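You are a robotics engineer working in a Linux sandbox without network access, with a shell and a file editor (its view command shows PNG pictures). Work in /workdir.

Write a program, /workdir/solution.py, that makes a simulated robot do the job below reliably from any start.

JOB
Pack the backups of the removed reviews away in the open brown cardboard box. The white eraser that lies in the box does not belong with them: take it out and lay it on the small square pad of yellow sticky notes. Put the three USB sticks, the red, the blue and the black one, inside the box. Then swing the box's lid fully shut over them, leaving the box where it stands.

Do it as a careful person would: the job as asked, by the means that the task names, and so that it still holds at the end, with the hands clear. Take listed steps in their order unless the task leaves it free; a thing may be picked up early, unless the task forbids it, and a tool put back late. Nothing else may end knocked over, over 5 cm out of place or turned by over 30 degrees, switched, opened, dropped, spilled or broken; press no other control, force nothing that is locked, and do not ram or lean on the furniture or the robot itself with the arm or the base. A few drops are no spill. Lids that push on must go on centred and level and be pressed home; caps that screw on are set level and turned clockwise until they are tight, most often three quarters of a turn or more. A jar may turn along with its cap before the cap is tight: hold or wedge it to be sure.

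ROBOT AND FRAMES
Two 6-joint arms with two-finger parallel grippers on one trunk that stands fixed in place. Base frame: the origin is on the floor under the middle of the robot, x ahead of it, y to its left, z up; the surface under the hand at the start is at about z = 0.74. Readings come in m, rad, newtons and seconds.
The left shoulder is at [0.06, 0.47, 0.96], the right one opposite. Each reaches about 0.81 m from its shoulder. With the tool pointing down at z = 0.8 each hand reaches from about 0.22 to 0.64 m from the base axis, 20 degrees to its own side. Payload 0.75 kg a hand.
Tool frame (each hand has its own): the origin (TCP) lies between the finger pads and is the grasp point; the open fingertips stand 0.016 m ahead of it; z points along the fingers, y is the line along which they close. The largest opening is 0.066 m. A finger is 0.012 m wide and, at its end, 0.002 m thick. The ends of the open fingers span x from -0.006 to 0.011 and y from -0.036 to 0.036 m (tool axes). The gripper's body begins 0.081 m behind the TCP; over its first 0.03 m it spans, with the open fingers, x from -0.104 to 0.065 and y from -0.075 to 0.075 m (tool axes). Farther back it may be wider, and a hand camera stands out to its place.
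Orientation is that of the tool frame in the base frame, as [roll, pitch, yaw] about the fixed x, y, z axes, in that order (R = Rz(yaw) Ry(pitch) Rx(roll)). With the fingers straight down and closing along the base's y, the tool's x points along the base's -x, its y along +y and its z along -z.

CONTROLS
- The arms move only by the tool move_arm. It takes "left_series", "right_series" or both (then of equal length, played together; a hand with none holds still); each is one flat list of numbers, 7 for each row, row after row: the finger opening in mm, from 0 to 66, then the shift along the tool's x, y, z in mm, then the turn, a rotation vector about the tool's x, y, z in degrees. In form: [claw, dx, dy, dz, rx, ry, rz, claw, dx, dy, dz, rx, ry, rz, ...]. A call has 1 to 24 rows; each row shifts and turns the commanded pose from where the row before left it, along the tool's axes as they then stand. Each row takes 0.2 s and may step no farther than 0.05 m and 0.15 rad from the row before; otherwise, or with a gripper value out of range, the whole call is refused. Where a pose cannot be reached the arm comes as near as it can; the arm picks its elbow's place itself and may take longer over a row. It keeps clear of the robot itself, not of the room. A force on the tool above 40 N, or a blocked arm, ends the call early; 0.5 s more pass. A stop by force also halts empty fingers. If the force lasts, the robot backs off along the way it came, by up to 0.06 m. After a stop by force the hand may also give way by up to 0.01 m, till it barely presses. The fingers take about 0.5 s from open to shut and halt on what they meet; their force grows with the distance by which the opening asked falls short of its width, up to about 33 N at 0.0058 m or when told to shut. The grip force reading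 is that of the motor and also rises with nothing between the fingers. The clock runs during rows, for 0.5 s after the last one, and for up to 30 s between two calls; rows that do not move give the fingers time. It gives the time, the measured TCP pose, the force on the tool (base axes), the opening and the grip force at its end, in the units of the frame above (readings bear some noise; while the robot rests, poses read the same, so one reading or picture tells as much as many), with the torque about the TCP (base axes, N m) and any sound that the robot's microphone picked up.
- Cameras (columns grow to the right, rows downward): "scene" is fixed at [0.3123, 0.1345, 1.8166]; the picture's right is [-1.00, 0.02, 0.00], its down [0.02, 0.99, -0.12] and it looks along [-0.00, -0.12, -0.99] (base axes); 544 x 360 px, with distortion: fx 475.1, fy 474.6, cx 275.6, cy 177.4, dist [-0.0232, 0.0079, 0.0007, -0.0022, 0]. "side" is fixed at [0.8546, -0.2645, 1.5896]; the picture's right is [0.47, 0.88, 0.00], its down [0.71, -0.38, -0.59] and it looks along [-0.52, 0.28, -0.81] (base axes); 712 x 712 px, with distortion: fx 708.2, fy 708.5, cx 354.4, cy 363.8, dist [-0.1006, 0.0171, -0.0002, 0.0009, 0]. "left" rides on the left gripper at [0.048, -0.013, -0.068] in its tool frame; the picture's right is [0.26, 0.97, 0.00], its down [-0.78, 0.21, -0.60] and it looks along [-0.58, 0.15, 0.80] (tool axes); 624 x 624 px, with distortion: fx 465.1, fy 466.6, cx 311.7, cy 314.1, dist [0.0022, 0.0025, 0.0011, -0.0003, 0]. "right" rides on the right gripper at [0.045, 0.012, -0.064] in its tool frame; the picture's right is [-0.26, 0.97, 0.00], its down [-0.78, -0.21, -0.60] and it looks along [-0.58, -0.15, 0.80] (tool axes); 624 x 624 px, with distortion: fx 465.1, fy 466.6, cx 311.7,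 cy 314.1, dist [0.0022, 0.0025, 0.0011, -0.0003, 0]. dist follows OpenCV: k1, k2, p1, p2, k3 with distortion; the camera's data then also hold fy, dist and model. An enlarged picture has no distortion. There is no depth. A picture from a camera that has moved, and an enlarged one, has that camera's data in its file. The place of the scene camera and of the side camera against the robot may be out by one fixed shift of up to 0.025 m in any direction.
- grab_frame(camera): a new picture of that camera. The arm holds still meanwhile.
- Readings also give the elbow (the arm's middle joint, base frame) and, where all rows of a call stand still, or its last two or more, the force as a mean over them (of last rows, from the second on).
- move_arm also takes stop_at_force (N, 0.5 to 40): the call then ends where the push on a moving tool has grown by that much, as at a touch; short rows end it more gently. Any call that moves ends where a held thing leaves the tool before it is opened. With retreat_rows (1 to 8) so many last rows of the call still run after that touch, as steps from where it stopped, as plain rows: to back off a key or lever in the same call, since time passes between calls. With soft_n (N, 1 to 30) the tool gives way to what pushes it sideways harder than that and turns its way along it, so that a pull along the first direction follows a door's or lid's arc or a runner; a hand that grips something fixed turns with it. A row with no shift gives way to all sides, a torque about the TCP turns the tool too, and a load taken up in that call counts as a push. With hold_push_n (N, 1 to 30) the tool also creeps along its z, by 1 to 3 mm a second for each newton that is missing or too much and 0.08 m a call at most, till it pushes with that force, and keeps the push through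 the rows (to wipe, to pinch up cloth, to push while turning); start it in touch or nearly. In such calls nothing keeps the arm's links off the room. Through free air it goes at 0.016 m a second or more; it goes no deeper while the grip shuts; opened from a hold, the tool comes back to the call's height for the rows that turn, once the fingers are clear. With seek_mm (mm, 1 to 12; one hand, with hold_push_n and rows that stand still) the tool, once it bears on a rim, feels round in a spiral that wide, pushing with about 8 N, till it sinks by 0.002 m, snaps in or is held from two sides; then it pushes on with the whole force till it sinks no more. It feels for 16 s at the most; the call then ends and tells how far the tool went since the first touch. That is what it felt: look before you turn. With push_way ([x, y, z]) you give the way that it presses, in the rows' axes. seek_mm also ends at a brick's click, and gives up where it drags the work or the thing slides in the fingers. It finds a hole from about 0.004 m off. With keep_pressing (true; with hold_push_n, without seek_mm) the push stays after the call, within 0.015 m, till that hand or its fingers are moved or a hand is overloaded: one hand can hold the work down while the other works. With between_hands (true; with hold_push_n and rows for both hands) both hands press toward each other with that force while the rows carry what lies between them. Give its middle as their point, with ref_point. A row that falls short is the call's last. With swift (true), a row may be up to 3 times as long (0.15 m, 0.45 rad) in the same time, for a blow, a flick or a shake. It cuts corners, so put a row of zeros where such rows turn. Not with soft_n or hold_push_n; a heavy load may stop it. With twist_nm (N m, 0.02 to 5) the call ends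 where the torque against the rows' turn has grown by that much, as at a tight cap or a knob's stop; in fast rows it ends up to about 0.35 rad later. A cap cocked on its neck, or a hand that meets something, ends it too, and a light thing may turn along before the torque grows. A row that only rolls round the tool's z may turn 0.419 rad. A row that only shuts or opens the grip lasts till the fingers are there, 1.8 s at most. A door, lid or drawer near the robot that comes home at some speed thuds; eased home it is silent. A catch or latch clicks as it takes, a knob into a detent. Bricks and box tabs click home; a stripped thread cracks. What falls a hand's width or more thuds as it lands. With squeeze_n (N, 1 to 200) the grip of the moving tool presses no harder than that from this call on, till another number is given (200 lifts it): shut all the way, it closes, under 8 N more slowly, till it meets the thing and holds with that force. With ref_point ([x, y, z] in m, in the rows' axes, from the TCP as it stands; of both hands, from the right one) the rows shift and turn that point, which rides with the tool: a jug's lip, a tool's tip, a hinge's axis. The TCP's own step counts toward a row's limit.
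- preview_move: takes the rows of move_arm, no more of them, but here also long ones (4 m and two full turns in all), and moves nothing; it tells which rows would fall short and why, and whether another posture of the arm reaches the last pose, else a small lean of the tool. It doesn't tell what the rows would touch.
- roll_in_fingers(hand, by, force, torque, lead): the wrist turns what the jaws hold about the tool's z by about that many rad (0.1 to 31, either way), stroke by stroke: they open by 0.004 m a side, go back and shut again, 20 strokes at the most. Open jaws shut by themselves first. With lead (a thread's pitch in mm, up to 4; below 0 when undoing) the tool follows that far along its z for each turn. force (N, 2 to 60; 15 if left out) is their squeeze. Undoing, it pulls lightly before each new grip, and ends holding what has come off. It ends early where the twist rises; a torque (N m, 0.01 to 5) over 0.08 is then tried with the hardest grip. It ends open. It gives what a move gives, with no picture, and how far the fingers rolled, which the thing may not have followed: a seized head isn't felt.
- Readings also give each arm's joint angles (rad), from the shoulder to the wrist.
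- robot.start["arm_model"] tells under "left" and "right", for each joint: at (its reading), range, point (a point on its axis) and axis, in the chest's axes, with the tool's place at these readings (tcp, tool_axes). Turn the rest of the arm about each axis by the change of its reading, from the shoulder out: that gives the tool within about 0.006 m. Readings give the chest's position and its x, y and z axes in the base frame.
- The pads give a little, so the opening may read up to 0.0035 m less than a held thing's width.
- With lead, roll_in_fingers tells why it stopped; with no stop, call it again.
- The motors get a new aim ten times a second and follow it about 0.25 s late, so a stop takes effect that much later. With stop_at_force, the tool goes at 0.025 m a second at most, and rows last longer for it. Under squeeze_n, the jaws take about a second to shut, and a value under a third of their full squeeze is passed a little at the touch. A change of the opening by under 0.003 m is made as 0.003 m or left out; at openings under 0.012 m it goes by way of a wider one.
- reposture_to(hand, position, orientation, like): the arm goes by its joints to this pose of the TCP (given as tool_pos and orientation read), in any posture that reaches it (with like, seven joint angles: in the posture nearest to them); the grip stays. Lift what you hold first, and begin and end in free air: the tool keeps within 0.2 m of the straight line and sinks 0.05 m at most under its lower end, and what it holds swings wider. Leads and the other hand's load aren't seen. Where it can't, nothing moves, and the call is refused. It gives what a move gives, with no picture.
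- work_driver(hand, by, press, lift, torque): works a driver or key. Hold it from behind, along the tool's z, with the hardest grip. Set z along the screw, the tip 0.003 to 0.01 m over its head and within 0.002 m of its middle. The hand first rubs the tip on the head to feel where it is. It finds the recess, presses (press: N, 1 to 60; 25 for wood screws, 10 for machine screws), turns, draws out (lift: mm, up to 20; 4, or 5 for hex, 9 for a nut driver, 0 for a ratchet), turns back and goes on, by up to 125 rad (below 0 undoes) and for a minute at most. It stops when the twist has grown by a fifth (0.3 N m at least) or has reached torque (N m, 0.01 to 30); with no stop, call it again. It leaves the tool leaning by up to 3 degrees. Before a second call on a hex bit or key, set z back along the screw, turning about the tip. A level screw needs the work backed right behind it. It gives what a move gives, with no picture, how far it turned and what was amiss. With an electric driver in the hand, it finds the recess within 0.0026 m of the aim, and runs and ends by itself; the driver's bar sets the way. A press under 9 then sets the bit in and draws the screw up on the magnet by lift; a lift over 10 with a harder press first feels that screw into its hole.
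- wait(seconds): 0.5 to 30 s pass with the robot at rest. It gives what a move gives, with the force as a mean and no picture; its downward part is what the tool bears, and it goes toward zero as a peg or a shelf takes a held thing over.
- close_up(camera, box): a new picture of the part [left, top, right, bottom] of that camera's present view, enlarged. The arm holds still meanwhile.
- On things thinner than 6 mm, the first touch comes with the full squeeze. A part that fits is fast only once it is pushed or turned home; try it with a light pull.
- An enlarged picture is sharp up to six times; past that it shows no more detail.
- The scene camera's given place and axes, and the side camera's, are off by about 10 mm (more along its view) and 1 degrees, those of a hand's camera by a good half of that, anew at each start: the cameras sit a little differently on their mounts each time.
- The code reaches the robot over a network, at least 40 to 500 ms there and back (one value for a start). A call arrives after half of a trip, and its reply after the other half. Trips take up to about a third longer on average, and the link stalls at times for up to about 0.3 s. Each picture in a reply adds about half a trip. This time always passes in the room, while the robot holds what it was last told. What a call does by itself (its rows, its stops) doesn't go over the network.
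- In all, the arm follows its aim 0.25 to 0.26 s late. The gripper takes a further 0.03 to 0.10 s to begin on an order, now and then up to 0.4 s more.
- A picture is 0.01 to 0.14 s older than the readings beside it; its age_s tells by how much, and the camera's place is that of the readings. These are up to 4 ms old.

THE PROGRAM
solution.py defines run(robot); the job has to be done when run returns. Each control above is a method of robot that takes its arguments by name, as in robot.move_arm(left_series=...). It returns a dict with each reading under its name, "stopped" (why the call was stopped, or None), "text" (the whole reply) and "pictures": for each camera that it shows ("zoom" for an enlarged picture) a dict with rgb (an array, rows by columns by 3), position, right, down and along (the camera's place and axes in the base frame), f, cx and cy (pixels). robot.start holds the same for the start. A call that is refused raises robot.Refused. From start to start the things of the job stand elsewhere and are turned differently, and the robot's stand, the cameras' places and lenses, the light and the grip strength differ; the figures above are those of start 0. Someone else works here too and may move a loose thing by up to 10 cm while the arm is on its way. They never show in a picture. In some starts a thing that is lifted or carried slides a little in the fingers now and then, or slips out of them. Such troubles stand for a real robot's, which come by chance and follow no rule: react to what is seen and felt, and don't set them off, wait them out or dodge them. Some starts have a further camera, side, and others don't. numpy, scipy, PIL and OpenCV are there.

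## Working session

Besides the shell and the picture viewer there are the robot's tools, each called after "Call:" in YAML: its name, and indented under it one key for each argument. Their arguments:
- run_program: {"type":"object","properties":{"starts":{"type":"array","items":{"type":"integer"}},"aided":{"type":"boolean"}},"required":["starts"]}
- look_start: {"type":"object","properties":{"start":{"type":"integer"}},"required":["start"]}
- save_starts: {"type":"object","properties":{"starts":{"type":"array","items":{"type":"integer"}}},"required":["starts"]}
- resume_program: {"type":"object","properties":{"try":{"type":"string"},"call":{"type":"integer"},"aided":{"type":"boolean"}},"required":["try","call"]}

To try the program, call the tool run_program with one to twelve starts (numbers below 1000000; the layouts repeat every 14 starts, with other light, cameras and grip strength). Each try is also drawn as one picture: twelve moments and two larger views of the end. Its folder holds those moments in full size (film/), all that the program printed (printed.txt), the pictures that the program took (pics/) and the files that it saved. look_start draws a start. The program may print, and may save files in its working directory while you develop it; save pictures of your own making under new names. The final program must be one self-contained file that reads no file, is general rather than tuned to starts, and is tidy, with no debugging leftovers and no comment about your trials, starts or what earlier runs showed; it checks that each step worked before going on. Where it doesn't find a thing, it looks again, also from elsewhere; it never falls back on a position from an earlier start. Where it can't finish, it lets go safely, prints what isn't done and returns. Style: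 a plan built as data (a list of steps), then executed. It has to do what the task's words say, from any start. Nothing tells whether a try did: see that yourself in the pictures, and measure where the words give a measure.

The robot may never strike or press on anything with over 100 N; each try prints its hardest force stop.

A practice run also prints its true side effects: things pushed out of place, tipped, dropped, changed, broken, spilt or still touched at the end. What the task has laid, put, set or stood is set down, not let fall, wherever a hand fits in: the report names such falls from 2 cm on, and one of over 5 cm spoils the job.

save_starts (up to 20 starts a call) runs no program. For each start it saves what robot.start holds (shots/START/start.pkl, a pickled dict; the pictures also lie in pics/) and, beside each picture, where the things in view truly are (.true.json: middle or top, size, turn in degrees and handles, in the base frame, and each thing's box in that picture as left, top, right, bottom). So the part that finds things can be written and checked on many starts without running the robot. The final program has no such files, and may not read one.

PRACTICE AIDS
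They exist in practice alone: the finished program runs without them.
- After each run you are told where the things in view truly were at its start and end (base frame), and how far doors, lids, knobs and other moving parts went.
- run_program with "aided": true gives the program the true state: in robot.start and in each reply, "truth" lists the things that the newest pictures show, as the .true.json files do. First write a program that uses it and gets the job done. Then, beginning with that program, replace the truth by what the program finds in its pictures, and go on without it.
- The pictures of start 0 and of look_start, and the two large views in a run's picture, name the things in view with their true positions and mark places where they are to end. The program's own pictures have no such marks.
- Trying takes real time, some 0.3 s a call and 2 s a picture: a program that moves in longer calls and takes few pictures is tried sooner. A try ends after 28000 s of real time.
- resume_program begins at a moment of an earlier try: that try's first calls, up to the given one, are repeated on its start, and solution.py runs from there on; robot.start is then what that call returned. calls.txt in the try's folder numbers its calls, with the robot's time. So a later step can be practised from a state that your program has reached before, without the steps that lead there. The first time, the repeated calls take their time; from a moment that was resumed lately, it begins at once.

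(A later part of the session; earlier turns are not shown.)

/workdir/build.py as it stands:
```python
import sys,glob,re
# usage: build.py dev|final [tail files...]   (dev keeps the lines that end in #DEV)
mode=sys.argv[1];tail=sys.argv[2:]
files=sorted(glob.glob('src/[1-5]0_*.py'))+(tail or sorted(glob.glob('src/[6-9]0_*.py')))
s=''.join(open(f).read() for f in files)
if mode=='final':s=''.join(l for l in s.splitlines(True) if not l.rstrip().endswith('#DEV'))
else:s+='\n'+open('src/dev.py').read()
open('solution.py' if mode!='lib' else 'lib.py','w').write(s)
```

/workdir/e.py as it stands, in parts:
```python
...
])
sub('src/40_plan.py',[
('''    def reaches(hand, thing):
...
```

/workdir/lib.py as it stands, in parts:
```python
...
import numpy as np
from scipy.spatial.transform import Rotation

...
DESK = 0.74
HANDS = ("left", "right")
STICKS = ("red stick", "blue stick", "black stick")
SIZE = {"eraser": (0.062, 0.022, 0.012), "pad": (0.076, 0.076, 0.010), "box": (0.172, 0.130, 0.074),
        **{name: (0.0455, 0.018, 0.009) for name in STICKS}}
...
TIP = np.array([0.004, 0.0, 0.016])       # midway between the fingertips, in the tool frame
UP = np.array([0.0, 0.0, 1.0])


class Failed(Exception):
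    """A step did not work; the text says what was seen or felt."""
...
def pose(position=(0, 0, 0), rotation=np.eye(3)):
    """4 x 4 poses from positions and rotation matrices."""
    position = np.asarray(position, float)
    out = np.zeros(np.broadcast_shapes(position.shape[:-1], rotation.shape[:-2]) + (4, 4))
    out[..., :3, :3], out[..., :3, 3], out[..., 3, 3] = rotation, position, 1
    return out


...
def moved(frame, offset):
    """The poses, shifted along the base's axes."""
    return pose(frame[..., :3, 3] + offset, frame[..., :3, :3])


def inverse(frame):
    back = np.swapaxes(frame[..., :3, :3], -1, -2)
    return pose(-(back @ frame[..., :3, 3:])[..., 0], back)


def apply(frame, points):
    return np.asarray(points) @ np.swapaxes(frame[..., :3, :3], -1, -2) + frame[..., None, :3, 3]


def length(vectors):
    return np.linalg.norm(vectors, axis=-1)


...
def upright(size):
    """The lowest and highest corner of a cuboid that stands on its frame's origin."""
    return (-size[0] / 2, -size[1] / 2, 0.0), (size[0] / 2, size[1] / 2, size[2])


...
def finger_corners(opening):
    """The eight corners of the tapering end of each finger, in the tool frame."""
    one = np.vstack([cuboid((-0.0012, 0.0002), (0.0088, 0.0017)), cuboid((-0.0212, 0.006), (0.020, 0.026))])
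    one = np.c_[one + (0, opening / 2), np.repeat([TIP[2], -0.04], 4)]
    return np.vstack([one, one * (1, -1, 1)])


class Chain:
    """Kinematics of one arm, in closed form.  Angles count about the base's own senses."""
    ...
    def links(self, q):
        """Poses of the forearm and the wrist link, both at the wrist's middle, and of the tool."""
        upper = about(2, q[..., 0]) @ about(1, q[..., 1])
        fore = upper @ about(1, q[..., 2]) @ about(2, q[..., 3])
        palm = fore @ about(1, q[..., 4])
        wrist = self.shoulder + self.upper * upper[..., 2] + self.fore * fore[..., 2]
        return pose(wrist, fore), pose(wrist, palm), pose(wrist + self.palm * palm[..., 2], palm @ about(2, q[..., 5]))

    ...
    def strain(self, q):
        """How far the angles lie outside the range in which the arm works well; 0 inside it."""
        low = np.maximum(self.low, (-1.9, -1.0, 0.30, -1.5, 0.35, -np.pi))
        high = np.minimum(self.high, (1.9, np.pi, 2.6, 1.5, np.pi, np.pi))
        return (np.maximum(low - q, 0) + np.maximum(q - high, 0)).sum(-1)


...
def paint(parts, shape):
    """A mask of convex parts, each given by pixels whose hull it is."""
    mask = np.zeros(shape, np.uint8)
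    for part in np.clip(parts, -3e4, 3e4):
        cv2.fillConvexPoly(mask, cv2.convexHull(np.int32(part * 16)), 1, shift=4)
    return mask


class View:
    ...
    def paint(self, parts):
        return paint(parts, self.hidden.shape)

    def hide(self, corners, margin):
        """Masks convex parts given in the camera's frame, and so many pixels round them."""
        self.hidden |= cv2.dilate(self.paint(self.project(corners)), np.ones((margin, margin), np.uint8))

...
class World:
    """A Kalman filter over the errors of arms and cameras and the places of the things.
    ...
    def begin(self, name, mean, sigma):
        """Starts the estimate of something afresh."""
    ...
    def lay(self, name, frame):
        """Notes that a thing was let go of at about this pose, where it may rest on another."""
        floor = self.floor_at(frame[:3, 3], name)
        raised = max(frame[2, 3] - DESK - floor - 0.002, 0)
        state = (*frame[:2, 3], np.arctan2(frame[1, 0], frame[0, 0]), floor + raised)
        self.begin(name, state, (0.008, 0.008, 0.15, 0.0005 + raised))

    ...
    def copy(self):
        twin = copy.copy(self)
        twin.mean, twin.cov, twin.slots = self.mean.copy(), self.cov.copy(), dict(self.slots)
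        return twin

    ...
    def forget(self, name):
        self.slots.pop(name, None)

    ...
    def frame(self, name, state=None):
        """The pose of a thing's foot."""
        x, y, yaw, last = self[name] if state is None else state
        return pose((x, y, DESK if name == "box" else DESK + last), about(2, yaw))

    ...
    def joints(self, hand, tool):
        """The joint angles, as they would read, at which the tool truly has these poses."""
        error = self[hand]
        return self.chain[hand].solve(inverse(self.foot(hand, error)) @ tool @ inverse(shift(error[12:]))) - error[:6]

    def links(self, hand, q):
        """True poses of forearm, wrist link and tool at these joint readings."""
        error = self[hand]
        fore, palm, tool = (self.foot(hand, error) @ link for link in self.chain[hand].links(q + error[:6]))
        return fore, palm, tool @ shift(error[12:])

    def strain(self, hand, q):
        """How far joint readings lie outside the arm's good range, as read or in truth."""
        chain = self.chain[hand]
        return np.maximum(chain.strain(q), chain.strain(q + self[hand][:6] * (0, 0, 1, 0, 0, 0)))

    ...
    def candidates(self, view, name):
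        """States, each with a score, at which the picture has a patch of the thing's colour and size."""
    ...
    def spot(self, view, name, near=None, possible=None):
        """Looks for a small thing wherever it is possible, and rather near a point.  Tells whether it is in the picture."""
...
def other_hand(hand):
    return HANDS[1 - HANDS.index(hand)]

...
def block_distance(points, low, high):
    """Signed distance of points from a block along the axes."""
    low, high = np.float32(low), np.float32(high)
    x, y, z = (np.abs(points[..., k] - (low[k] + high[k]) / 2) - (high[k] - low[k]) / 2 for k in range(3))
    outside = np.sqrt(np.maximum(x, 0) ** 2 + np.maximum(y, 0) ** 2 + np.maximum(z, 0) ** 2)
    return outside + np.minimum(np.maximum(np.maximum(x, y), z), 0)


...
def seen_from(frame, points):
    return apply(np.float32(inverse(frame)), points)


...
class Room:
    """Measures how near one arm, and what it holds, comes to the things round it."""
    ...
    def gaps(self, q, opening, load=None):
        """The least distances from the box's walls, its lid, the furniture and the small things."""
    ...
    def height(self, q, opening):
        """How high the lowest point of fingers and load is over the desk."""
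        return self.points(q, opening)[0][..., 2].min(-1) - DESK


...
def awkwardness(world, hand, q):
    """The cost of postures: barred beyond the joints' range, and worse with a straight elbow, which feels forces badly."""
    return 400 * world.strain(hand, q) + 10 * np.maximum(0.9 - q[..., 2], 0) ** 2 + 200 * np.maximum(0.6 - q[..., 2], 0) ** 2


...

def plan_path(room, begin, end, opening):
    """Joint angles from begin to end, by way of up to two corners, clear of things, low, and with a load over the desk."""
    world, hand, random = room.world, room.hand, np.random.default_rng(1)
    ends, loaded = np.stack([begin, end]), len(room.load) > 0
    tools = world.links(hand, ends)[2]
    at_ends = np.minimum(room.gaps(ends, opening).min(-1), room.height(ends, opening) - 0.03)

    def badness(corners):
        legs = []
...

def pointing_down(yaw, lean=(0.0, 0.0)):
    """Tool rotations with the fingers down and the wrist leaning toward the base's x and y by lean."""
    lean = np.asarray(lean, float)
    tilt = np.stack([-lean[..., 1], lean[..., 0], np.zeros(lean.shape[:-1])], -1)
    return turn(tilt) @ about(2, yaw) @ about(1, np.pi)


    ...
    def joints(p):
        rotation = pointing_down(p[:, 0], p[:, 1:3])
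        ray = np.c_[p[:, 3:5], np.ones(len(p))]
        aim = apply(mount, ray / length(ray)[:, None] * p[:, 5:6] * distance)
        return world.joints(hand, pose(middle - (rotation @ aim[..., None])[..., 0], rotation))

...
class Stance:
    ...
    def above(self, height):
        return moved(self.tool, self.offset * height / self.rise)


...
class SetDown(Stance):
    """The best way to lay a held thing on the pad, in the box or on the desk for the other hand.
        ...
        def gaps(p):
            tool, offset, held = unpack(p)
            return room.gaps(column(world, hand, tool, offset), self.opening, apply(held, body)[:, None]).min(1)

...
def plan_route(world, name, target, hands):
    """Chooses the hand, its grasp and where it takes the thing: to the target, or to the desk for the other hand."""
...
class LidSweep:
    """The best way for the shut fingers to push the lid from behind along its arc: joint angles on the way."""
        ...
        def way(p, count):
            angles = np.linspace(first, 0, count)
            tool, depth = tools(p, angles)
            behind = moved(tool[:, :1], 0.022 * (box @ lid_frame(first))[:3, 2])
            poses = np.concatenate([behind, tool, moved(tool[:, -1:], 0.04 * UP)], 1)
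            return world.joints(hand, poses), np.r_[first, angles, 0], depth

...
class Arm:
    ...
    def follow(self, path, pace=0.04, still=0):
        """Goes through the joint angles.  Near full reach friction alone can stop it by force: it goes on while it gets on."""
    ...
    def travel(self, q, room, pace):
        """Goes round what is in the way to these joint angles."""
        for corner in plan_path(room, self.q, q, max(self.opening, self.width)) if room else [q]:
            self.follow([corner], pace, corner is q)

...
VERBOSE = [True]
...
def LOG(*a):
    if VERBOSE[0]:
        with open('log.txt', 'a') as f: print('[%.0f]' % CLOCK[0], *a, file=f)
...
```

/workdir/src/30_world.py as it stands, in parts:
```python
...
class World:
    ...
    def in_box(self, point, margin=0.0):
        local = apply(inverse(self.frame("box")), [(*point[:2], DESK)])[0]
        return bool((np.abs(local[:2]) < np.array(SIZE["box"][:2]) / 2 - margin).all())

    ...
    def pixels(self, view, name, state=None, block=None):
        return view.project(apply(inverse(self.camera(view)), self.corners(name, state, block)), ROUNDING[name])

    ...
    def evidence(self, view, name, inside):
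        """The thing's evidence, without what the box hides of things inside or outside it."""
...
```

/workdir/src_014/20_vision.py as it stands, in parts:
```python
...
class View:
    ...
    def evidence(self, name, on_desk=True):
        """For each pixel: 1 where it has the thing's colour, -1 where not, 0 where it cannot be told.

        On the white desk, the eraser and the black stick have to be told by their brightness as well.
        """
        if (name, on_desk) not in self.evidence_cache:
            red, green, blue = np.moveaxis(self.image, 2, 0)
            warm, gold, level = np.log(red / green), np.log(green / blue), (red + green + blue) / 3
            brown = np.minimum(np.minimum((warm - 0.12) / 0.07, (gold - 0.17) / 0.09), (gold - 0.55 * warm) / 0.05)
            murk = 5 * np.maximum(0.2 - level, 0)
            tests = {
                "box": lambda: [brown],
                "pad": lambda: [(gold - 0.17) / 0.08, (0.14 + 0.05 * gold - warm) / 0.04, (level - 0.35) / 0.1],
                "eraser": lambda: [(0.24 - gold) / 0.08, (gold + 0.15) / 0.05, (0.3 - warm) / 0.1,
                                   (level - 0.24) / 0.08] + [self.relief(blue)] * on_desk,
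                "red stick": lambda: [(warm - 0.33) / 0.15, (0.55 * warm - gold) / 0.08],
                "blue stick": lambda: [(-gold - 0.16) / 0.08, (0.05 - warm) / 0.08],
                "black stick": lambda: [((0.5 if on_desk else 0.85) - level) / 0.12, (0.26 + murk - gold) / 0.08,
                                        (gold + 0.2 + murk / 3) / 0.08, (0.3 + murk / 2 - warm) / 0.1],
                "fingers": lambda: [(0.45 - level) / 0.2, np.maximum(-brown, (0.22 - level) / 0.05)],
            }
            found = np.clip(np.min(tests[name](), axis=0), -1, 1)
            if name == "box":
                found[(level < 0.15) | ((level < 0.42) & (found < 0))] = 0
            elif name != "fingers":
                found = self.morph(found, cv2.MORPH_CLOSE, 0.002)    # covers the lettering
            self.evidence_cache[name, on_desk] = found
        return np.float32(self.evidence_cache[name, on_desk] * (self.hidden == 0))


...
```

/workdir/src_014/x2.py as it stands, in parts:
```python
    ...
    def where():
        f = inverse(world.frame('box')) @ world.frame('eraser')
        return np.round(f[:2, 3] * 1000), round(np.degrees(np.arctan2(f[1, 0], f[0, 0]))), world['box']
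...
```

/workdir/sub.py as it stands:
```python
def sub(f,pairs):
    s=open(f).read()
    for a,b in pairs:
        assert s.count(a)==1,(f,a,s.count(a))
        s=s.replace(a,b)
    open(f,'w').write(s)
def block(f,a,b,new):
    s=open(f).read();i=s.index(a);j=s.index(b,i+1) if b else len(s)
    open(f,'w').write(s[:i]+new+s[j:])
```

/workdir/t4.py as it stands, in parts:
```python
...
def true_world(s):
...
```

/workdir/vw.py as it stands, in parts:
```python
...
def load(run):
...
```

View /workdir/v/a.png

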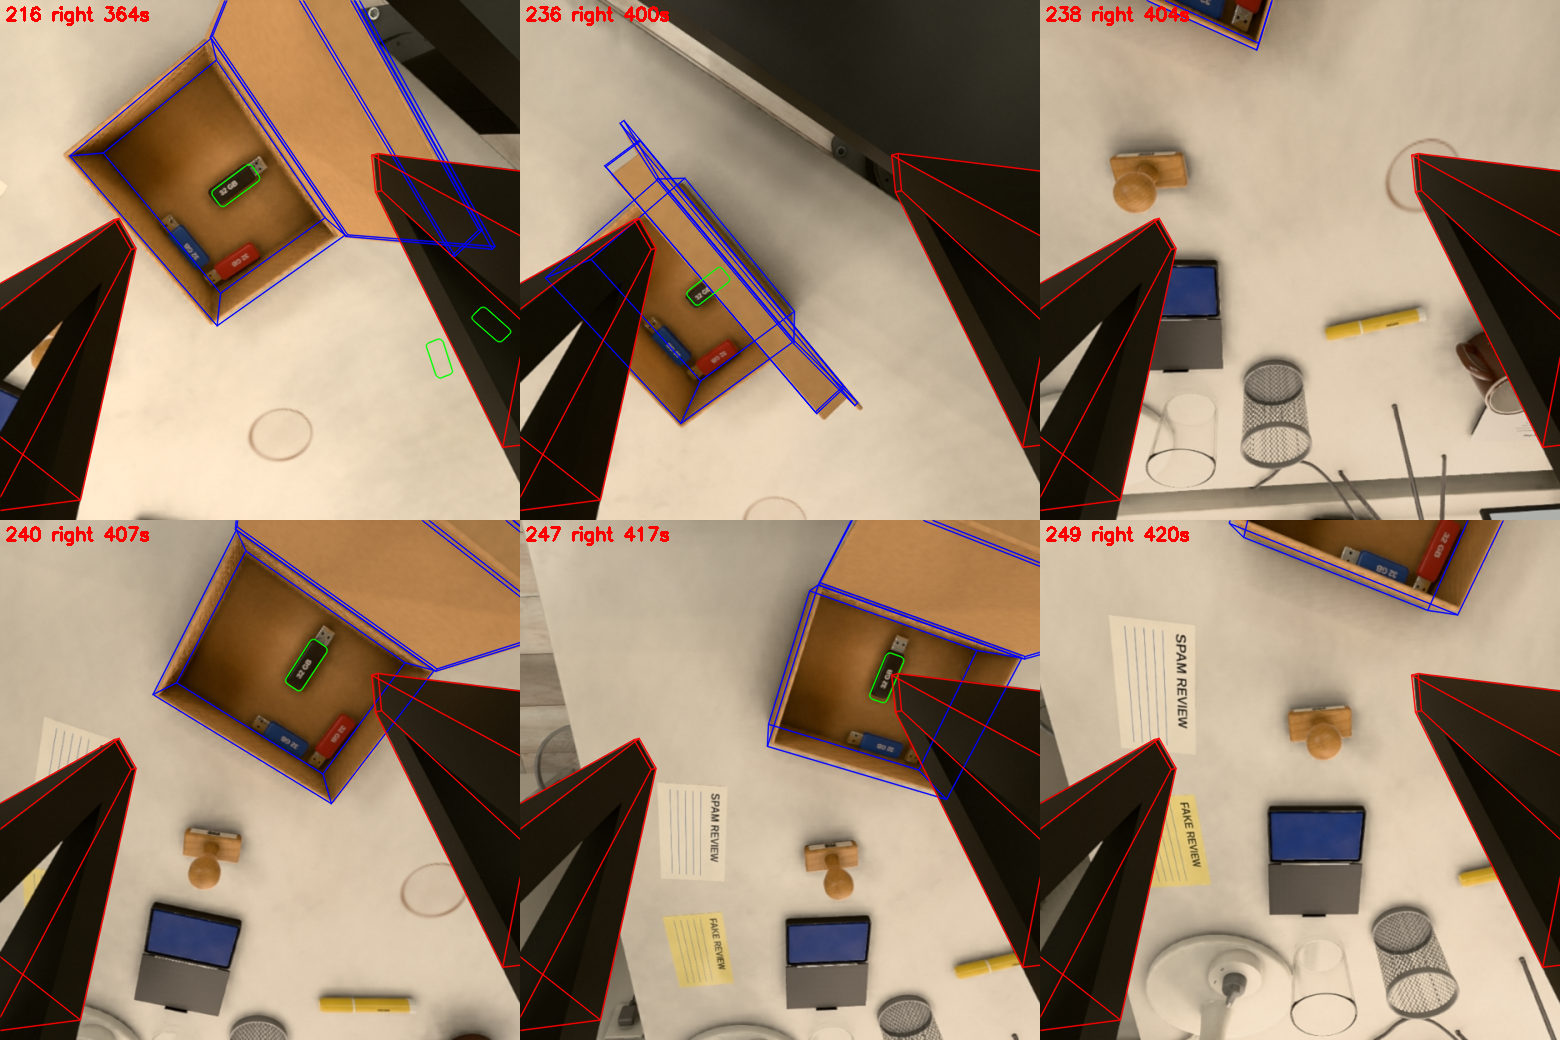

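```bash
cd /workdir && cat evv.py; python3 - <<'E'
from vw import *
import lib
lib.LOG=lambda *a:print(*a)
D=load('runs/016_start97')
for i in (216,236,240,247):
    v,W,arms,ld,t=D[i]
    v.hide(apply(inverse(W.mount[v.camera]),finger_corners(arms[v.camera][1])),7)
    for n in ('red stick','blue stick'):
        W.forget(n);print(i,n,W.candidates(v,n));print(W.copy().spot(v,n))
E
S=520 python3 evv.py v/a.png 2 016_start97:216:r 016_start97:240:r
```

```text
# usage: evv.py out cols run:idx:name ...   picture with fit, and evidence
from vw import *
import lib
lib.VERBOSE[0]=False
cache={};ims=[];S=int(os.environ.get('S',230))
for a in sys.argv[3:]:
    run,i,n=a.split(':');n={'k':'black stick','r':'red stick','b':'blue stick','e':'eraser','p':'pad'}[n]
    if run not in cache:cache[run]=load('runs/'+run)
    v,W,arms,ld,t=cache[run][int(i)];K=W.copy();held=False
    if v.camera in HANDS:
        M=inverse(W.mount[v.camera]);v.hide(apply(M,finger_corners(arms[v.camera][1])),7);held=v.camera in ld and ld[v.camera][0]==n
    if held:
        g=fit_grip(v,n,M,ld[v.camera][1]);u=v.project(apply(M@g,core(n)),ROUNDING[n]);ev=v.evidence(n)
    else:
        if n in K:K.loosen(n,(.004,.004,.06,0));K.fuse_thing(v,n)
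        elif not K.spot(v,n):print('not spotted',a);continue
        u=K.pixels(v,n);ev=K.evidence(v,n,K.in_box(K[n]))
    c=u.mean((0,1));r=extent(u)*.8;k=S/2/r;A=np.float32([[k,0,S/2-k*c[0]],[0,k,S/2-k*c[1]]])
    p=cv2.warpAffine(np.uint8(255*(v.rgb[:,:,::-1]/255)**.7),A,(S,S),flags=cv2.INTER_CUBIC);e=cv2.warpAffine(cv2.cvtColor(np.uint8(127.5+127*ev),cv2.COLOR_GRAY2BGR),A,(S,S))
    draw(e,(u-c)*k+S/2,(0,0,255));cv2.putText(p,a[-9:],(3,15),0,.5,(0,0,255));ims.append(np.vstack([p,e]))
cols=int(sys.argv[2])
while len(ims)%cols:ims.append(ims[0]*0)
cv2.imwrite(sys.argv[1],np.vstack([np.hstack(ims[i:i+cols]) for i in range(0,len(ims),cols)]))
216 red stick []
False
216 blue stick [(array([ 0.434, -0.28 ,  1.309,  0.004]), np.float32(0.98897517))]
cover blue stick 0.90
fuse right blue stick 70 70 0.1
True
236 red stick []
False
236 blue stick [(array([ 0.438, -0.28 ,  1.309,  0.004]), np.float32(0.9952086))]
cover blue stick 0.87
fuse right blue stick 70 70 0.0
True
240 red stick []
False
240 blue stick [(array([ 0.686 , -0.358 ,  1.5708,  0.    ]), np.float32(0.57813936)), (array([ 0.682 , -0.294 ,  1.5708,  0.    ]), np.float32(0.5527851)), (array([ 0.434, -0.28 ,  1.309,  0.004]), np.float32(0.98021454))]
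cover blue stick 0.89
fuse right blue stick 66 66 0.1
True
247 red stick []
False
247 blue stick [(array([ 0.676 , -0.294 ,  1.5708,  0.    ]), np.float32(0.55525494)), (array([ 0.678 , -0.356 ,  1.5708,  0.    ]), np.float32(0.54788214)), (array([ 0.43  , -0.28  ,  1.1781,  0.004 ]), np.float32(0.9511286))]
cover blue stick 0.88
fuse right blue stick 64 64 0.2
True
not spotted 016_start97:240:r
```

View /workdir/v/a.png

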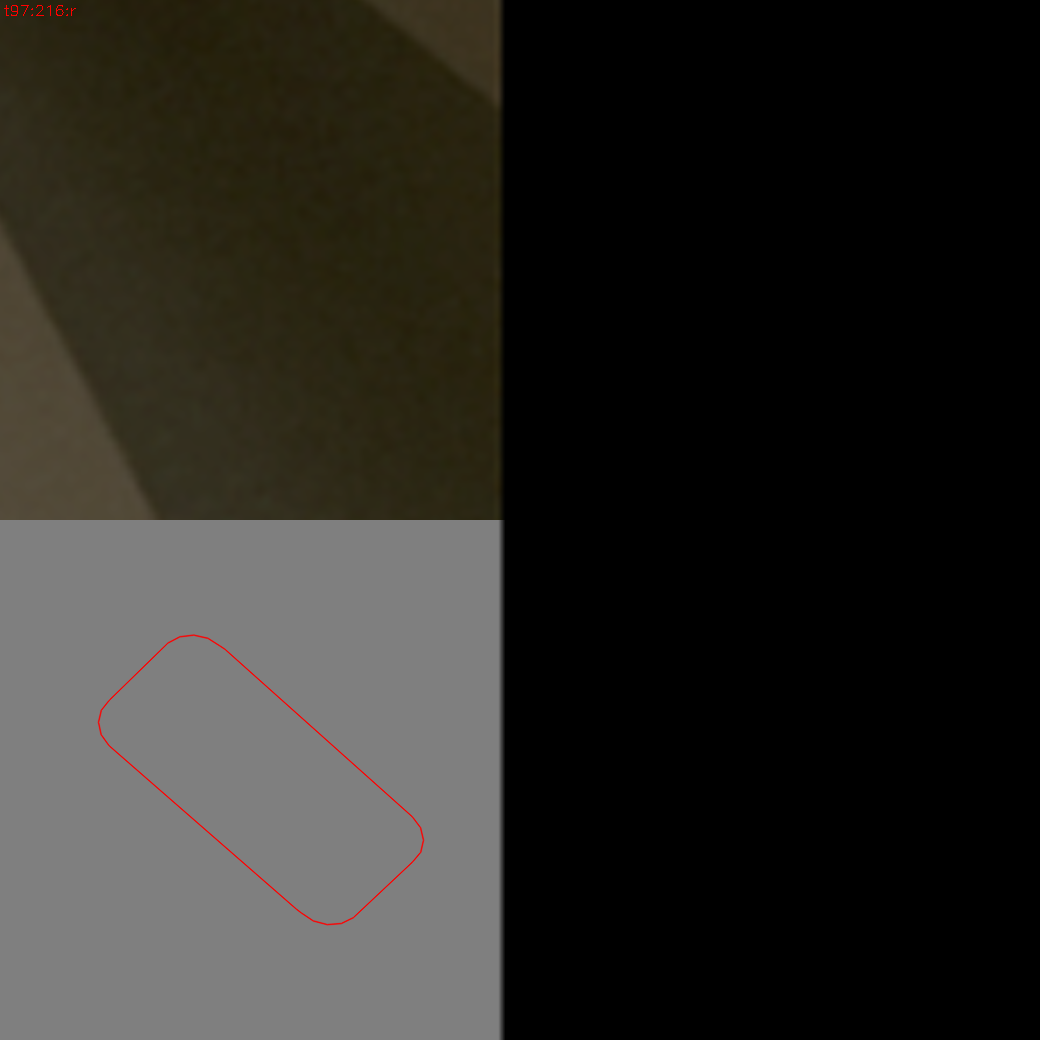

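```bash
cd /workdir && cat > t13.py <<'E'
# colour stats (warm, gold, level) of things in hand pictures, inside box / outside, and of the box interior
from vw import *
VERBOSE[0]=False
out=collections.defaultdict(list)
for run in sys.argv[1:]:
    try:D=load(run)
    except Exception as e:print(run,e);continue
    keys=list(D)
    for a,b in zip(keys,keys[1:]):
        v,W0,arms,ld,t=D[a];W=D[b][1]
        if 'box' not in W or v.camera not in HANDS or ld or D[b][3]:continue
        v.hide(apply(inverse(W.mount[v.camera]),finger_corners(arms[v.camera][1])),15)
        r,g,bl=np.moveaxis(v.image,2,0);F=np.dstack([np.log(r/g),np.log(g/bl),(r+g+bl)/3])
        if W['box'][3]<1.5:continue
        used=0
        for n in STICKS+('eraser',):
            if n in W and n in W0 and length(W[n][:2]-W0[n][:2])<.01:
                u=W.pixels(v,n);m=v.paint(u);used=used|cv2.dilate(m,np.ones((45,45),np.uint8));m=(cv2.erode(m,np.ones((7,7),np.uint8))>0)&(W.evidence(v,n,W.in_box(W[n]))!=0)
                if m.sum()>250:out[n,W.in_box(W[n])].append(np.r_[np.median(F[m],axis=0),(W.evidence(v,n,W.in_box(W[n]))[m]>0).mean(),int(run.split('start')[1]),a])
        m=(v.paint(W.pixels(v,'box')[:1,1::2])>0)&(v.hidden==0)&(used==0)
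        if m.sum()>5000:
            f=F[m];f=f[np.random.default_rng(0).integers(len(f),size=150)];out['box',True]+=list(np.c_[f,0*f])
pickle.dump(dict(out),open('colours.pkl','wb'))
for k,x in out.items():
    x=np.array(x);print(k,len(x));print(np.percentile(x[:,:4],[1,10,50,90,99],axis=0).T)
E
python3 t13.py runs/015_* runs/016_*; python3 - <<'E'
from vw import *
D=load('runs/016_start97');v=D[216][0];r,g,b=np.moveaxis(v.image,2,0);F=np.dstack([np.log(r/g),np.log(g/b),(r+g+b)/3])
for x,y in((245,252),(222,268),(235,225),(200,220),(255,262),(150,150)):print(x,y,np.median(F[int(y*1.2)-3:int(y*1.2)+3,int(x*1.2)-3:int(x*1.2)+3].reshape(-1,3),axis=0))
E
```

```text
('box', True) 59400
[[-0.018   0.2406  0.36    0.4761  0.7477]
 [-0.2472  0.3453  0.7182  1.4001  1.8532]
 [ 0.1279  0.2065  0.3608  0.6387  0.8747]
 [ 0.      0.      0.      0.      0.    ]]
('red stick', False) 32
[[0.6687 0.8055 1.0211 1.1159 1.2235]
 [0.0139 0.0294 0.0784 0.1392 0.169 ]
 [0.3473 0.4059 0.4684 0.5294 0.922 ]
 [0.6078 0.8462 1.     1.     1.    ]]
('eraser', True) 30
[[0.0211 0.0331 0.0555 0.0712 0.0909]
 [0.0245 0.0382 0.0575 0.0878 0.0979]
 [0.5987 0.6793 0.8152 1.0728 1.3608]
 [0.716  0.9723 0.9997 1.     1.    ]]
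('eraser', False) 125
[[-0.0275 -0.0076  0.0003  0.0297  0.0745]
 [-0.0171  0.0085  0.0157  0.0342  0.2704]
 [ 0.5181  0.9199  1.0118  1.0775  1.2028]
 [ 0.3799  0.7113  0.9297  1.      1.    ]]
('red stick', True) 161
[[0.4471 1.069  1.2692 1.4394 1.6238]
 [0.0354 0.1446 0.3504 0.6511 0.848 ]
 [0.2066 0.2366 0.3163 0.4045 0.459 ]
 [0.394  0.5926 0.9348 1.     1.    ]]
('black stick', False) 90
[[-0.0615 -0.0065  0.019   0.0895  0.1681]
 [-0.0745 -0.0473  0.0162  0.0781  0.0987]
 [ 0.1331  0.2031  0.2787  0.5223  0.871 ]
 [ 0.0186  0.4513  0.8622  1.      1.    ]]
('blue stick', False) 44
[[-0.4756 -0.414  -0.345  -0.2246 -0.1741]
 [-0.5433 -0.5342 -0.4884 -0.4121 -0.3218]
 [ 0.4062  0.4546  0.5332  0.5736  0.6702]
 [ 0.6537  0.8293  1.      1.      1.    ]]
('blue stick', True) 88
[[-0.7143 -0.5877 -0.4209 -0.3396 -0.2097]
 [-0.6921 -0.6538 -0.5848 -0.5206 -0.4801]
 [ 0.2234  0.242   0.315   0.4116  0.5822]
 [ 0.8222  0.9462  1.      1.      1.    ]]
('black stick', True) 106
[[0.0514 0.1348 0.1759 0.3326 0.3962]
 [0.0061 0.1428 0.3914 0.6147 0.6671]
 [0.0768 0.0944 0.1526 0.1758 0.2357]
 [0.5084 0.8207 0.9398 0.9938 1.    ]]
245 252 [1.2463 0.5925 0.2941]
222 268 [1.3237 0.8511 0.2716]
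235 225 [0.328  0.6158 0.4372]
200 220 [0.336  0.6798 0.4028]
255 262 [0.9797 1.1915 0.1346]
150 150 [0.4624 1.6708 0.2249]
```

```bash
cd /workdir && python3 - <<'E'
import pickle,numpy as np
np.set_printoptions(precision=3,suppress=True,linewidth=160)
C=pickle.load(open('colours.pkl','rb'));b=np.array(C['box',True]);w,g,l=b[:,:3].T
old=np.minimum((w-.33)/.15,(.55*w-g)/.08);new=(w-.33-.5*np.maximum(g,0))/.15
print((old>0).mean(),(new>0).mean(),(old>-.35).mean(),(new>-.35).mean(),np.percentile(new,[50,90,97,99]))
print(b[(new>-.35)&(old<-.35)][::6,:3].T)
x=np.array(C['red stick',True]);print(x[np.argsort(x[:,3])[:12]])
x=np.array(C['black stick',False]);print(x[np.argsort(x[:,3])[:12]])
x=np.array(C['eraser',False]);print(x[np.argsort(x[:,3])[:8]])
E
```

```text
0.0032828282828282827 0.01037037037037037 0.003771043771043771 0.010892255892255892 [-2.174 -1.638 -1.496  0.265]
[[1.182 0.909 1.346 1.272 0.698 1.373 1.216 1.271 1.15  1.304 0.83  1.017 1.417 1.356 1.366 1.413 1.383 1.384 1.195 1.131 1.37  1.202 0.9   1.344 1.356 1.418
  1.303 1.35  1.121 1.286 1.417 1.244 1.387 0.851 1.459 1.031 1.422 1.36  1.36  1.276 1.45  1.334 0.969 1.296 1.099 1.384 1.426 1.405 1.442 1.356 1.421 1.275
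  1.287 1.397 1.409 1.405 1.385 1.393 1.346 0.698 1.344 1.409 1.409 1.36  1.368 1.397 1.402 1.405 1.435 1.19  1.296 1.367]
 [1.34  0.617 0.902 0.842 0.777 0.897 0.799 0.81  1.093 0.864 1.003 1.337 1.077 1.114 0.992 1.039 1.065 1.077 0.822 0.665 0.925 0.89  1.039 0.959 1.114 1.204
  0.872 1.077 0.682 1.039 1.077 0.777 1.039 0.885 1.093 1.114 1.173 0.864 0.864 0.816 1.093 0.842 0.937 0.792 0.708 0.959 1.077 0.996 1.077 0.996 1.114 0.764
  0.992 0.996 1.077 0.996 1.093 0.959 0.83  0.828 0.882 1.077 1.134 0.864 1.182 1.247 1.282 0.922 1.    0.777 0.81  0.959]
 [0.147 0.059 0.266 0.252 0.077 0.275 0.186 0.246 0.179 0.254 0.278 0.228 0.229 0.226 0.247 0.233 0.263 0.241 0.248 0.264 0.267 0.102 0.075 0.236 0.22  0.211
  0.29  0.242 0.176 0.199 0.228 0.083 0.234 0.246 0.23  0.103 0.217 0.244 0.244 0.213 0.219 0.272 0.267 0.297 0.24  0.221 0.226 0.249 0.246 0.237 0.252 0.303
  0.252 0.231 0.223 0.252 0.204 0.233 0.256 0.296 0.203 0.241 0.223 0.273 0.228 0.23  0.251 0.234 0.229 0.156 0.261 0.236]]
[[  1.459   1.301   0.222   0.     87.    135.   ]
 [  1.34    0.877   0.202   0.368  64.    104.   ]
 [  0.712   0.097   0.33    0.411  88.    195.   ]
 [  0.541   0.096   0.301   0.428  90.    208.   ]
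 [  0.388   0.027   0.284   0.43   90.    205.   ]
 [  1.28    0.829   0.246   0.468  64.    181.   ]
 [  0.439   0.033   0.309   0.477  90.    166.   ]
 [  1.315   0.765   0.215   0.478  64.     99.   ]
 [  1.24    0.513   0.254   0.532  64.    295.   ]
 [  0.708   0.106   0.345   0.559  88.    146.   ]
 [  1.304   0.736   0.232   0.562  67.    254.   ]
 [  1.233   0.665   0.314   0.562  97.    104.   ]]
[[ -0.004   0.004   1.101   0.     94.    139.   ]
 [ -0.004  -0.003   0.788   0.021  72.    113.   ]
 [  0.003  -0.003   0.842   0.32   97.    127.   ]
 [  0.016   0.024   0.641   0.338  85.     99.   ]
 [ -0.003  -0.013   0.795   0.386  73.    154.   ]
 [  0.018   0.02    0.522   0.402  76.    152.   ]
 [ -0.006  -0.02    0.748   0.403  64.     94.   ]
 [  0.003  -0.02    0.525   0.412  64.    141.   ]
 [ -0.004   0.005   0.672   0.416  94.    126.   ]
 [  0.     -0.008   0.524   0.455  90.    130.   ]
 [ -0.003  -0.021   0.476   0.526  72.    104.   ]
 [  0.02   -0.012   0.374   0.575   4.    110.   ]]
[[  0.488   0.645   0.055   0.106  85.    134.   ]
 [  0.028   0.205   0.599   0.364  74.    236.   ]
 [ -0.004   0.01    1.064   0.431  70.     64.   ]
 [  0.033   0.276   0.51    0.472  97.     95.   ]
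 [  0.006   0.066   0.82    0.489  96.     70.   ]
 [  0.048   0.251   0.545   0.492  67.     68.   ]
 [  0.007   0.027   0.926   0.584  76.    101.   ]
 [  0.018   0.076   0.849   0.637  73.    157.   ]]
```

```bash
cd /workdir && cat t4.py | head -40; python3 - <<'E'
from sub import *
sub('src/20_vision.py',[('''[(warm - 0.33) / 0.15, (0.55 * warm - gold) / 0.08],''','''[(warm - 0.33 - 0.5 * np.maximum(gold, 0)) / 0.15],''')])
E
python3 build.py lib /dev/null; cat t9.py; python3 t9.py $(seq 0 27) 2>&1 | tail -8
```

```text
from t3 import *
def true_world(s):
    st=pickle.load(open(f'shots/{s}/start.pkl','rb'));T=truth(s);W=World(st)
    g=lambda n:[t for t in T if t['name']==n]
    stt=lambda t,l:np.r_[t['centre'][:2],np.radians(t['yaw']),l]
    W.begin('box',stt(g('cardboard box')[0],LID_OPEN),[1e-3]*4)
    if g('eraser'):W.begin('eraser',stt(g('eraser')[0],FLOOR),[1e-3]*4)
    else:W.begin('eraser',np.r_[apply(W.frame('box'),[(.04,0,0)])[0,:2],W['box'][2]+.28,FLOOR],[1e-3]*4)
    if g('sticky notes'):W.begin('pad',stt(g('sticky notes')[0],0),[1e-3]*4)
    for n,t in zip(STICKS,sorted(g('usb stick'),key=lambda t:-t['centre'][1])):W.begin(n,stt(t,0),[1e-3]*4)
    return W
def fmt(g):
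    return 'cost %.1f gaps %s p %s'%(g.cost,np.round(np.minimum(g.gaps*1000,99)).astype(int),np.round(g.p,3))
if __name__=='__main__':
  print(len(FINGER),len(GRIPPER),len(WRIST_LINK),len(FOREARM))
  for s in map(int,sys.argv[1:]):
    W=true_world(s);print('==',s,W['box'])
    for n in ('eraser',)+STICKS:
        if n not in W or 'pad' not in W:continue
        h='left' if n=='eraser' or W[n][1]>0.05 else 'right';tg='pad' if n=='eraser' else 'box'
        t0=time.time();a=SetDown(W,h,n,tg);g=Grasp(W,h,n,a.pitch);d=SetDown(W,h,n,tg,g.grip)
        print(n,h,'%.1fs'%(time.time()-t0),'ideal %.1f pitch %.2f'%(a.cost,a.pitch));print('    G',fmt(g));print('    S',fmt(d))
        F=d.tool@g.grip;W.begin(n,np.r_[F[:2,3],np.arctan2(F[1,0],F[0,0]),FLOOR if tg=='box' else .01],[1e-3]*4)
    for h in HANDS:
        t0=time.time();L=LidSweep(W,h);print('lid',h,'%.1fs'%(time.time()-t0),'%.1f'%L.cost,L.p,L.depth)
# spot test on saved starts
from t4 import *
import lib
L=[];lib.LOG=lambda *a:L.append(a)
cnt={}
for s in map(int,sys.argv[1:]):
    st=pickle.load(open(f'shots/{s}/start.pkl','rb'));T=truth(s);W0=true_world(s)
    for n in ('pad','eraser')+STICKS:W0.forget(n)
    for cam in W0.fixed:
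        W=W0.copy();v=View(cam,st['pictures'][cam],W.cast[cam])
        for h in HANDS:v.hide(apply(inverse(W.camera(v)),arm_hull(W,h,W.chain[h].solve(read_tool(st,h)))),9)
        W.fuse_box(v,60)
        for n in ('pad','eraser')+STICKS:
            K=W.copy();L.clear();t0=time.time();ok=K.spot(v,n,K['box'] if n=='eraser' else None,(lambda x:K.in_box(x)) if n=='eraser' else None)
            tr=[np.array(t['centre'][:2]) for t in T if t['name']=={'pad':'sticky notes','eraser':'eraser'}.get(n,'usb stick')]
            res='miss' if not ok else 'ok' if tr and min(length(K[n][:2]-t) for t in tr)<0.03 else 'FALSE'
            cnt[cam,n,res]=cnt.get((cam,n,res),0)+1
            if res=='FALSE':print(s,cam,n,K[n],L[-2:],[round(float(c[1]),2) for c in W.candidates(v,n)])
for k in sorted(cnt):print(*k,cnt[k],end='; ')
print(time.time()-t0)
12 scene blue stick [ 0.3434 -0.3088  2.0772  0.    ] [('cover', 'blue stick', '0.93'), ('fuse', 'scene', 'blue stick', 21, 24, np.float64(0.1))] [0.95]
12 scene black stick [ 0.4764 -0.2728  0.9471  0.    ] [('cover', 'black stick', '0.74'), ('fuse', 'scene', 'black stick', 26, 26, np.float64(0.1))] [0.82, 0.68]
20 side black stick [0.4141 0.048  2.2282 0.004 ] [('cover', 'black stick', '0.98'), ('fuse', 'side', 'black stick', 32, 37, np.float64(0.2))] [0.6, 0.67]
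25 scene black stick [ 0.419  -0.0164  1.668   0.004 ] [('cover', 'black stick', '1.00'), ('fuse', 'scene', 'black stick', 18, 20, np.float64(0.5))] [0.64]
25 side black stick [ 0.282   0.2577  1.565  -0.    ] [('cover', 'black stick', '0.81'), ('fuse', 'side', 'black stick', 36, 42, np.float64(0.3))] [0.84, 0.55]
26 scene blue stick [ 0.3409 -0.3035  2.0414  0.    ] [('cover', 'blue stick', '0.93'), ('fuse', 'scene', 'blue stick', 28, 28, np.float64(0.1))] [0.95]
26 scene black stick [ 0.4741 -0.2693  0.9297  0.    ] [('cover', 'black stick', '0.68'), ('fuse', 'scene', 'black stick', 28, 28, np.float64(0.1))] [0.79]
scene black stick FALSE 5; scene black stick miss 4; scene black stick ok 19; scene blue stick FALSE 2; scene blue stick miss 17; scene blue stick ok 9; scene eraser miss 10; scene eraser ok 18; scene pad miss 8; scene pad ok 20; scene red stick miss 24; scene red stick ok 4; side black stick FALSE 3; side black stick miss 4; side black stick ok 21; side blue stick miss 2; side blue stick ok 26; side eraser miss 7; side eraser ok 21; side pad miss 2; side pad ok 26; side red stick miss 1; side red stick ok 27; 0.32848501205444336
```

```bash
cd /workdir && cat > mkcases.py <<'E'
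from t4 import *
import lib
lib.VERBOSE[0]=False
part=int(sys.argv[1]);rng=np.random.default_rng(part);cases=[]
for s in range(part,14,2):
  for rep in range(3):
    W=true_world(s+14*(rep%2))
    if any(n not in W for n in ('pad',)+STICKS):continue
    if rep:
        for n in STICKS:
            for _ in range(50):
                st=W[n]+np.r_[rng.uniform(-.09,.09,2),rng.uniform(-1,1),0]
                if st[0]>.26 and block_distance(seen_from(W.frame('box'),np.r_[st[:2],DESK+.01][None]),*upright(SIZE['box']))[0]>.035:W.begin(n,st,[1e-3]*4);break
    last={h:W.joints(h,pose((0.27,0.47*(1 if h=='left' else -1),1.08),pointing_down(0.0))) for h in HANDS}
    for n in ('eraser',)+STICKS:
        tg='pad' if n=='eraser' else 'box';hands=HANDS
        for leg in range(2):
            try:h,g,b=plan_route(W,n,tg,hands)
            except Failed as e:print(s,e);break
            d=SetDown(W,h,n,b,g.grip);qa=W.joints(h,g.above(g.rise));qb=W.joints(h,d.above(d.rise))
            cases.append((s,W.copy(),h,None,None,last[h],qa,0.05));cases.append((s,W.copy(),h,n,g.grip,qa,qb,0.02));last[h]=qb
            W.lay(n,d.place)
            if b==tg:break
            hands=(other_hand(h),)
    L=min((LidSweep(W,h) for h in HANDS),key=lambda l:l.cost);cases.append((s,W.copy(),L.hand,None,None,last[L.hand],L.behind,0.04))
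pickle.dump(cases,open(f'cases{part}.pkl','wb'));print(len(cases))
E
(time python3 mkcases.py 0) 2>&1 | tail -5 & python3 mkcases.py 1 | tail -3; wait
```

```text
189
Still running in the background as job /tmp/bash_jobs.1000/5e33e4888631 (pid 5416).
```

```bash
cd /workdir && cp lib.py lib_old.py && python3 - <<'E'
from sub import *
block('src/40_plan.py','def plan_path(','def pointing_down','''class Roadmap:
    """Finds a way between two postures that is clear of things, short, low, and keeps a load over the desk."""

    def __init__(self, room, begin, end, opening):
        self.room, self.opening, self.ends = room, opening, np.stack([begin, end])
        self.end_marks, self.end_gaps = self.marks(self.ends), self.gap(self.ends)

    def marks(self, q):
        """Where the fingertips and the far end of the gripper are."""
        return apply(self.room.world.links(self.room.hand, q)[2], [TIP, (-0.08, 0, -0.1)])

    def gap(self, q):
        return np.minimum(self.room.gaps(q, self.opening).min(-1), self.room.height(q, self.opening) - 0.03)

    def lack(self, q):
        """How much clearance is lacking.  Less of it is asked for near the ends."""
        away = length(self.marks(q)[:, None] - self.end_marks).max(-1)
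        return np.maximum(np.minimum(0.035, (self.end_gaps + 0.25 * away).min(-1) - 0.003) - self.gap(q), 0)

    def leg_lack(self, a, b):
        return self.lack(np.linspace(a, b, 2 + int(np.abs(b - a) @ (0.6, 0.6, 0.35, 0.2, 0.2, 0.08) / 0.02))).max()

    def toll(self, q):
        """What it costs to turn a corner in these postures, in metres of way."""
        x, _, z = self.marks(q)[:, 0].T
        over_the_edge = np.maximum(0.33 - x, 0) * (len(self.room.load) > 0)
        unknown = np.maximum(x - max(self.end_marks[:, 0, 0].max(), 0.5), 0)
        return (0.05 + 0.05 * awkwardness(self.room.world, self.room.hand, q) + 0.5 * np.maximum(z - DESK - 0.15, 0)
                + 2 * over_the_edge + 5 * unknown)

    def corners(self, route):
        """Clear postures round a route; those round the straight way are lifted."""
        world, hand, count = self.room.world, self.room.hand, 300
        near = route[RANDOM.integers(1, len(route) - 1, count // 2)] if len(route) > 2 else np.zeros((0, 6))
        q = route[0] + np.clip(RANDOM.uniform(-0.4, 1.4, (count - len(near), 1)), 0, 1) * (route[-1] - route[0])
        lift = RANDOM.uniform(0, 0.2, (len(q), 1))
        raised = world.joints(hand, moved(world.links(hand, q)[2], lift * UP))
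        q = np.where(world.strain(hand, raised)[:, None] == 0, raised, q - lift * (0, 2.2, -1, 0, 0, 0))
        q = np.vstack([near, q])
        q += RANDOM.normal(0, 1, q.shape) * RANDOM.uniform(0, 0.15, (len(q), 1)) * (0.6, 0.6, 1.2, 1.5, 1.5, 1.5)
        q = q[world.strain(hand, q) == 0]
        return q[self.lack(q) < 0.003][:70]

    def cheapest(self, nodes):
        """The cheapest route from the first node to the second, and its lack.  Only promising legs are checked."""
        marks, tolls, lacks = self.marks(nodes), self.toll(nodes), {}
        costs = length(marks[:, None] - marks).max(-1) + (tolls[:, None] + tolls) / 2
        while True:
            before, route = dijkstra(costs, indices=1, return_predecessors=True)[1], [0]
            while route[-1] != 1:
                route.append(before[route[-1]])
            legs = [tuple(sorted(leg)) for leg in zip(route, route[1:])]
            for leg in sorted(set(legs) - set(lacks))[:1]:
                lacks[leg] = self.leg_lack(*nodes[list(leg)])
                costs[leg] = costs[leg[::-1]] = costs[leg] + 60 * lacks[leg]
                break
            else:
                return nodes[route], max(lacks[leg] for leg in legs)

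    def path(self):
        """The corners of the way and its end."""
        route, lack = self.ends, self.leg_lack(*self.ends)
        for search in range(8):
            if lack == 0 and len(route) == 2 or search > 1 and lack < 0.002 * (search - 1):
                LOG("path", len(route), "short %.4f" % lack, "trials", search)  #DEV
                return list(route[1:])
            route, lack = self.cheapest(np.vstack([self.ends, route[1:-1], self.corners(route)]))
        raise Failed(f"the {self.room.hand} arm has no clear way")


''')
sub('src/10_core.py',[('from scipy.spatial.transform','from scipy.sparse.csgraph import dijkstra\nfrom scipy.spatial.transform'),
('''UP = np.array([0.0, 0.0, 1.0])
''','''UP = np.array([0.0, 0.0, 1.0])
RANDOM = np.random.default_rng(0)
''')])
sub('src/50_arm.py',[('plan_path(room, self.q, q, max(self.opening, self.width)) if room else [q]:\n            self.follow([corner], pace, corner is q)','Roadmap(room, self.q, q, max(self.opening, self.width)).path() if room else [q]:\n            self.follow([corner], pace, int(np.array_equal(corner, q)))')])
E
sleep 200; ls -la cases*.pkl
```

```text
-rw-r--r-- 1 agent agent 9595843 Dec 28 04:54 cases0.pkl
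-rw-r--r-- 1 agent agent 8067553 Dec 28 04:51 cases1.pkl
```

```bash
cd /workdir && python3 build.py lib /dev/null && cat > t14.py <<'E'
from lib import *
import lib,lib_old,sys
L=[];lib.LOG=lib_old.LOG=lambda *a:L.append(a)
cases=pickle.load(open(f'cases{sys.argv[1]}.pkl','rb'))
w,q0,q1,name,grip=pickle.load(open('case97.pkl','rb'));W=World.__new__(World);W.__dict__=w
for h in HANDS:c=Chain.__new__(Chain);c.__dict__=W.chain[h];W.chain[h]=c
cases+=[(97,W,'right',name,grip,q0,q1,.02)]*5
R=[]
for s,W,h,n,grip,a,b,op in cases:
    room=Room(W,h,n,grip);M=Roadmap(room,a,b,op)
    if M.leg_lack(a,b)==0:continue
    row=[s]
    for f in ([lambda:lib_old.plan_path(room,a,b,op)] if len(sys.argv)>2 else [])+[M.path]:
        t0=time.time()
        try:p=[a]+list(f())
        except Failed:print('FAILED',s,h,n,M.end_gaps);p=[a,b]
        dt=time.time()-t0;q=np.vstack([np.linspace(x,y,20) for x,y in zip(p,p[1:])]);m=M.marks(q)
        row+=[M.lack(q).max()*1000,length(np.diff(m,axis=0)).max(-1).sum(),m[:,0,2].max()-DESK,len(p),dt,m[:,0,0].max()]
    R.append(row)
R=np.array(R);print(len(cases),len(R));np.set_printoptions(precision=3)
print(R[:,1:].mean(0));print(np.percentile(R[:,1:],90,axis=0));print(R[:,1:].max(0));print(R[-5:]);print(R[R[:,-6]>4])
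E
python3 t14.py 0 old > o0.txt & python3 t14.py 1 old; wait; cat o0.txt
```

```text
194 144
[1.465 0.52  0.205 3.562 0.748 0.448 0.04  0.498 0.21  3.757 1.268 0.448]
[0.52  0.809 0.318 4.    1.385 0.519 0.051 0.726 0.317 5.    3.599 0.524]
[35.999  1.027  0.398  4.     2.876  0.598  0.872  0.959  0.367  6.     5.599  0.598]
[[97.    35.999  0.414  0.116  3.     2.811  0.446  0.     0.823  0.302  5.     2.463  0.446]
 [97.    35.999  0.414  0.116  3.     2.852  0.446  0.744  0.855  0.317  4.     4.051  0.519]
 [97.    35.999  0.414  0.116  3.     2.876  0.446  0.     0.811  0.307  5.     3.863  0.463]
 [97.    35.999  0.414  0.116  3.     2.67   0.446  0.     0.731  0.28   6.     3.921  0.453]
 [97.    35.999  0.414  0.116  3.     2.677  0.446  0.     0.779  0.313  5.     3.396  0.446]]
[]
230 188
[1.034 0.421 0.173 3.431 0.569 0.468 0.045 0.416 0.178 3.463 0.798 0.464]
[0.    0.699 0.299 4.    0.791 0.553 0.045 0.658 0.309 5.    2.435 0.533]
[35.999  0.858  0.339  4.     2.955  0.643  2.301  0.851  0.342  6.     6.566  0.615]
[[97.    35.999  0.414  0.116  3.     2.955  0.446  0.     0.851  0.3    5.     3.464  0.492]
 [97.    35.999  0.414  0.116  3.     2.914  0.446  0.     0.771  0.32   5.     2.595  0.446]
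 [97.    35.999  0.414  0.116  3.     2.747  0.446  0.     0.837  0.292  5.     3.903  0.463]
 [97.    35.999  0.414  0.116  3.     2.773  0.446  0.     0.756  0.306  5.     3.791  0.446]
 [97.    35.999  0.414  0.116  3.     2.881  0.446  0.     0.79   0.299  4.     2.109  0.446]]
[]
```

```bash
cd /workdir && python3 - <<'E'
from sub import *
block('src/40_plan.py','''            for leg in sorted(set(legs)''','''    def path(self)''','''            leg = min(set(legs) - set(lacks), default=None)
            if leg is None:
                return nodes[route], max(lacks[leg] for leg in legs)
            lacks[leg] = self.leg_lack(*nodes[list(leg)])
            costs[leg] = costs[leg[::-1]] = costs[leg] + 60 * lacks[leg]

''')
E
python3 build.py dev && python3 build.py lib /dev/null && python3 -c "import solution"
```

```text
(no output)
```

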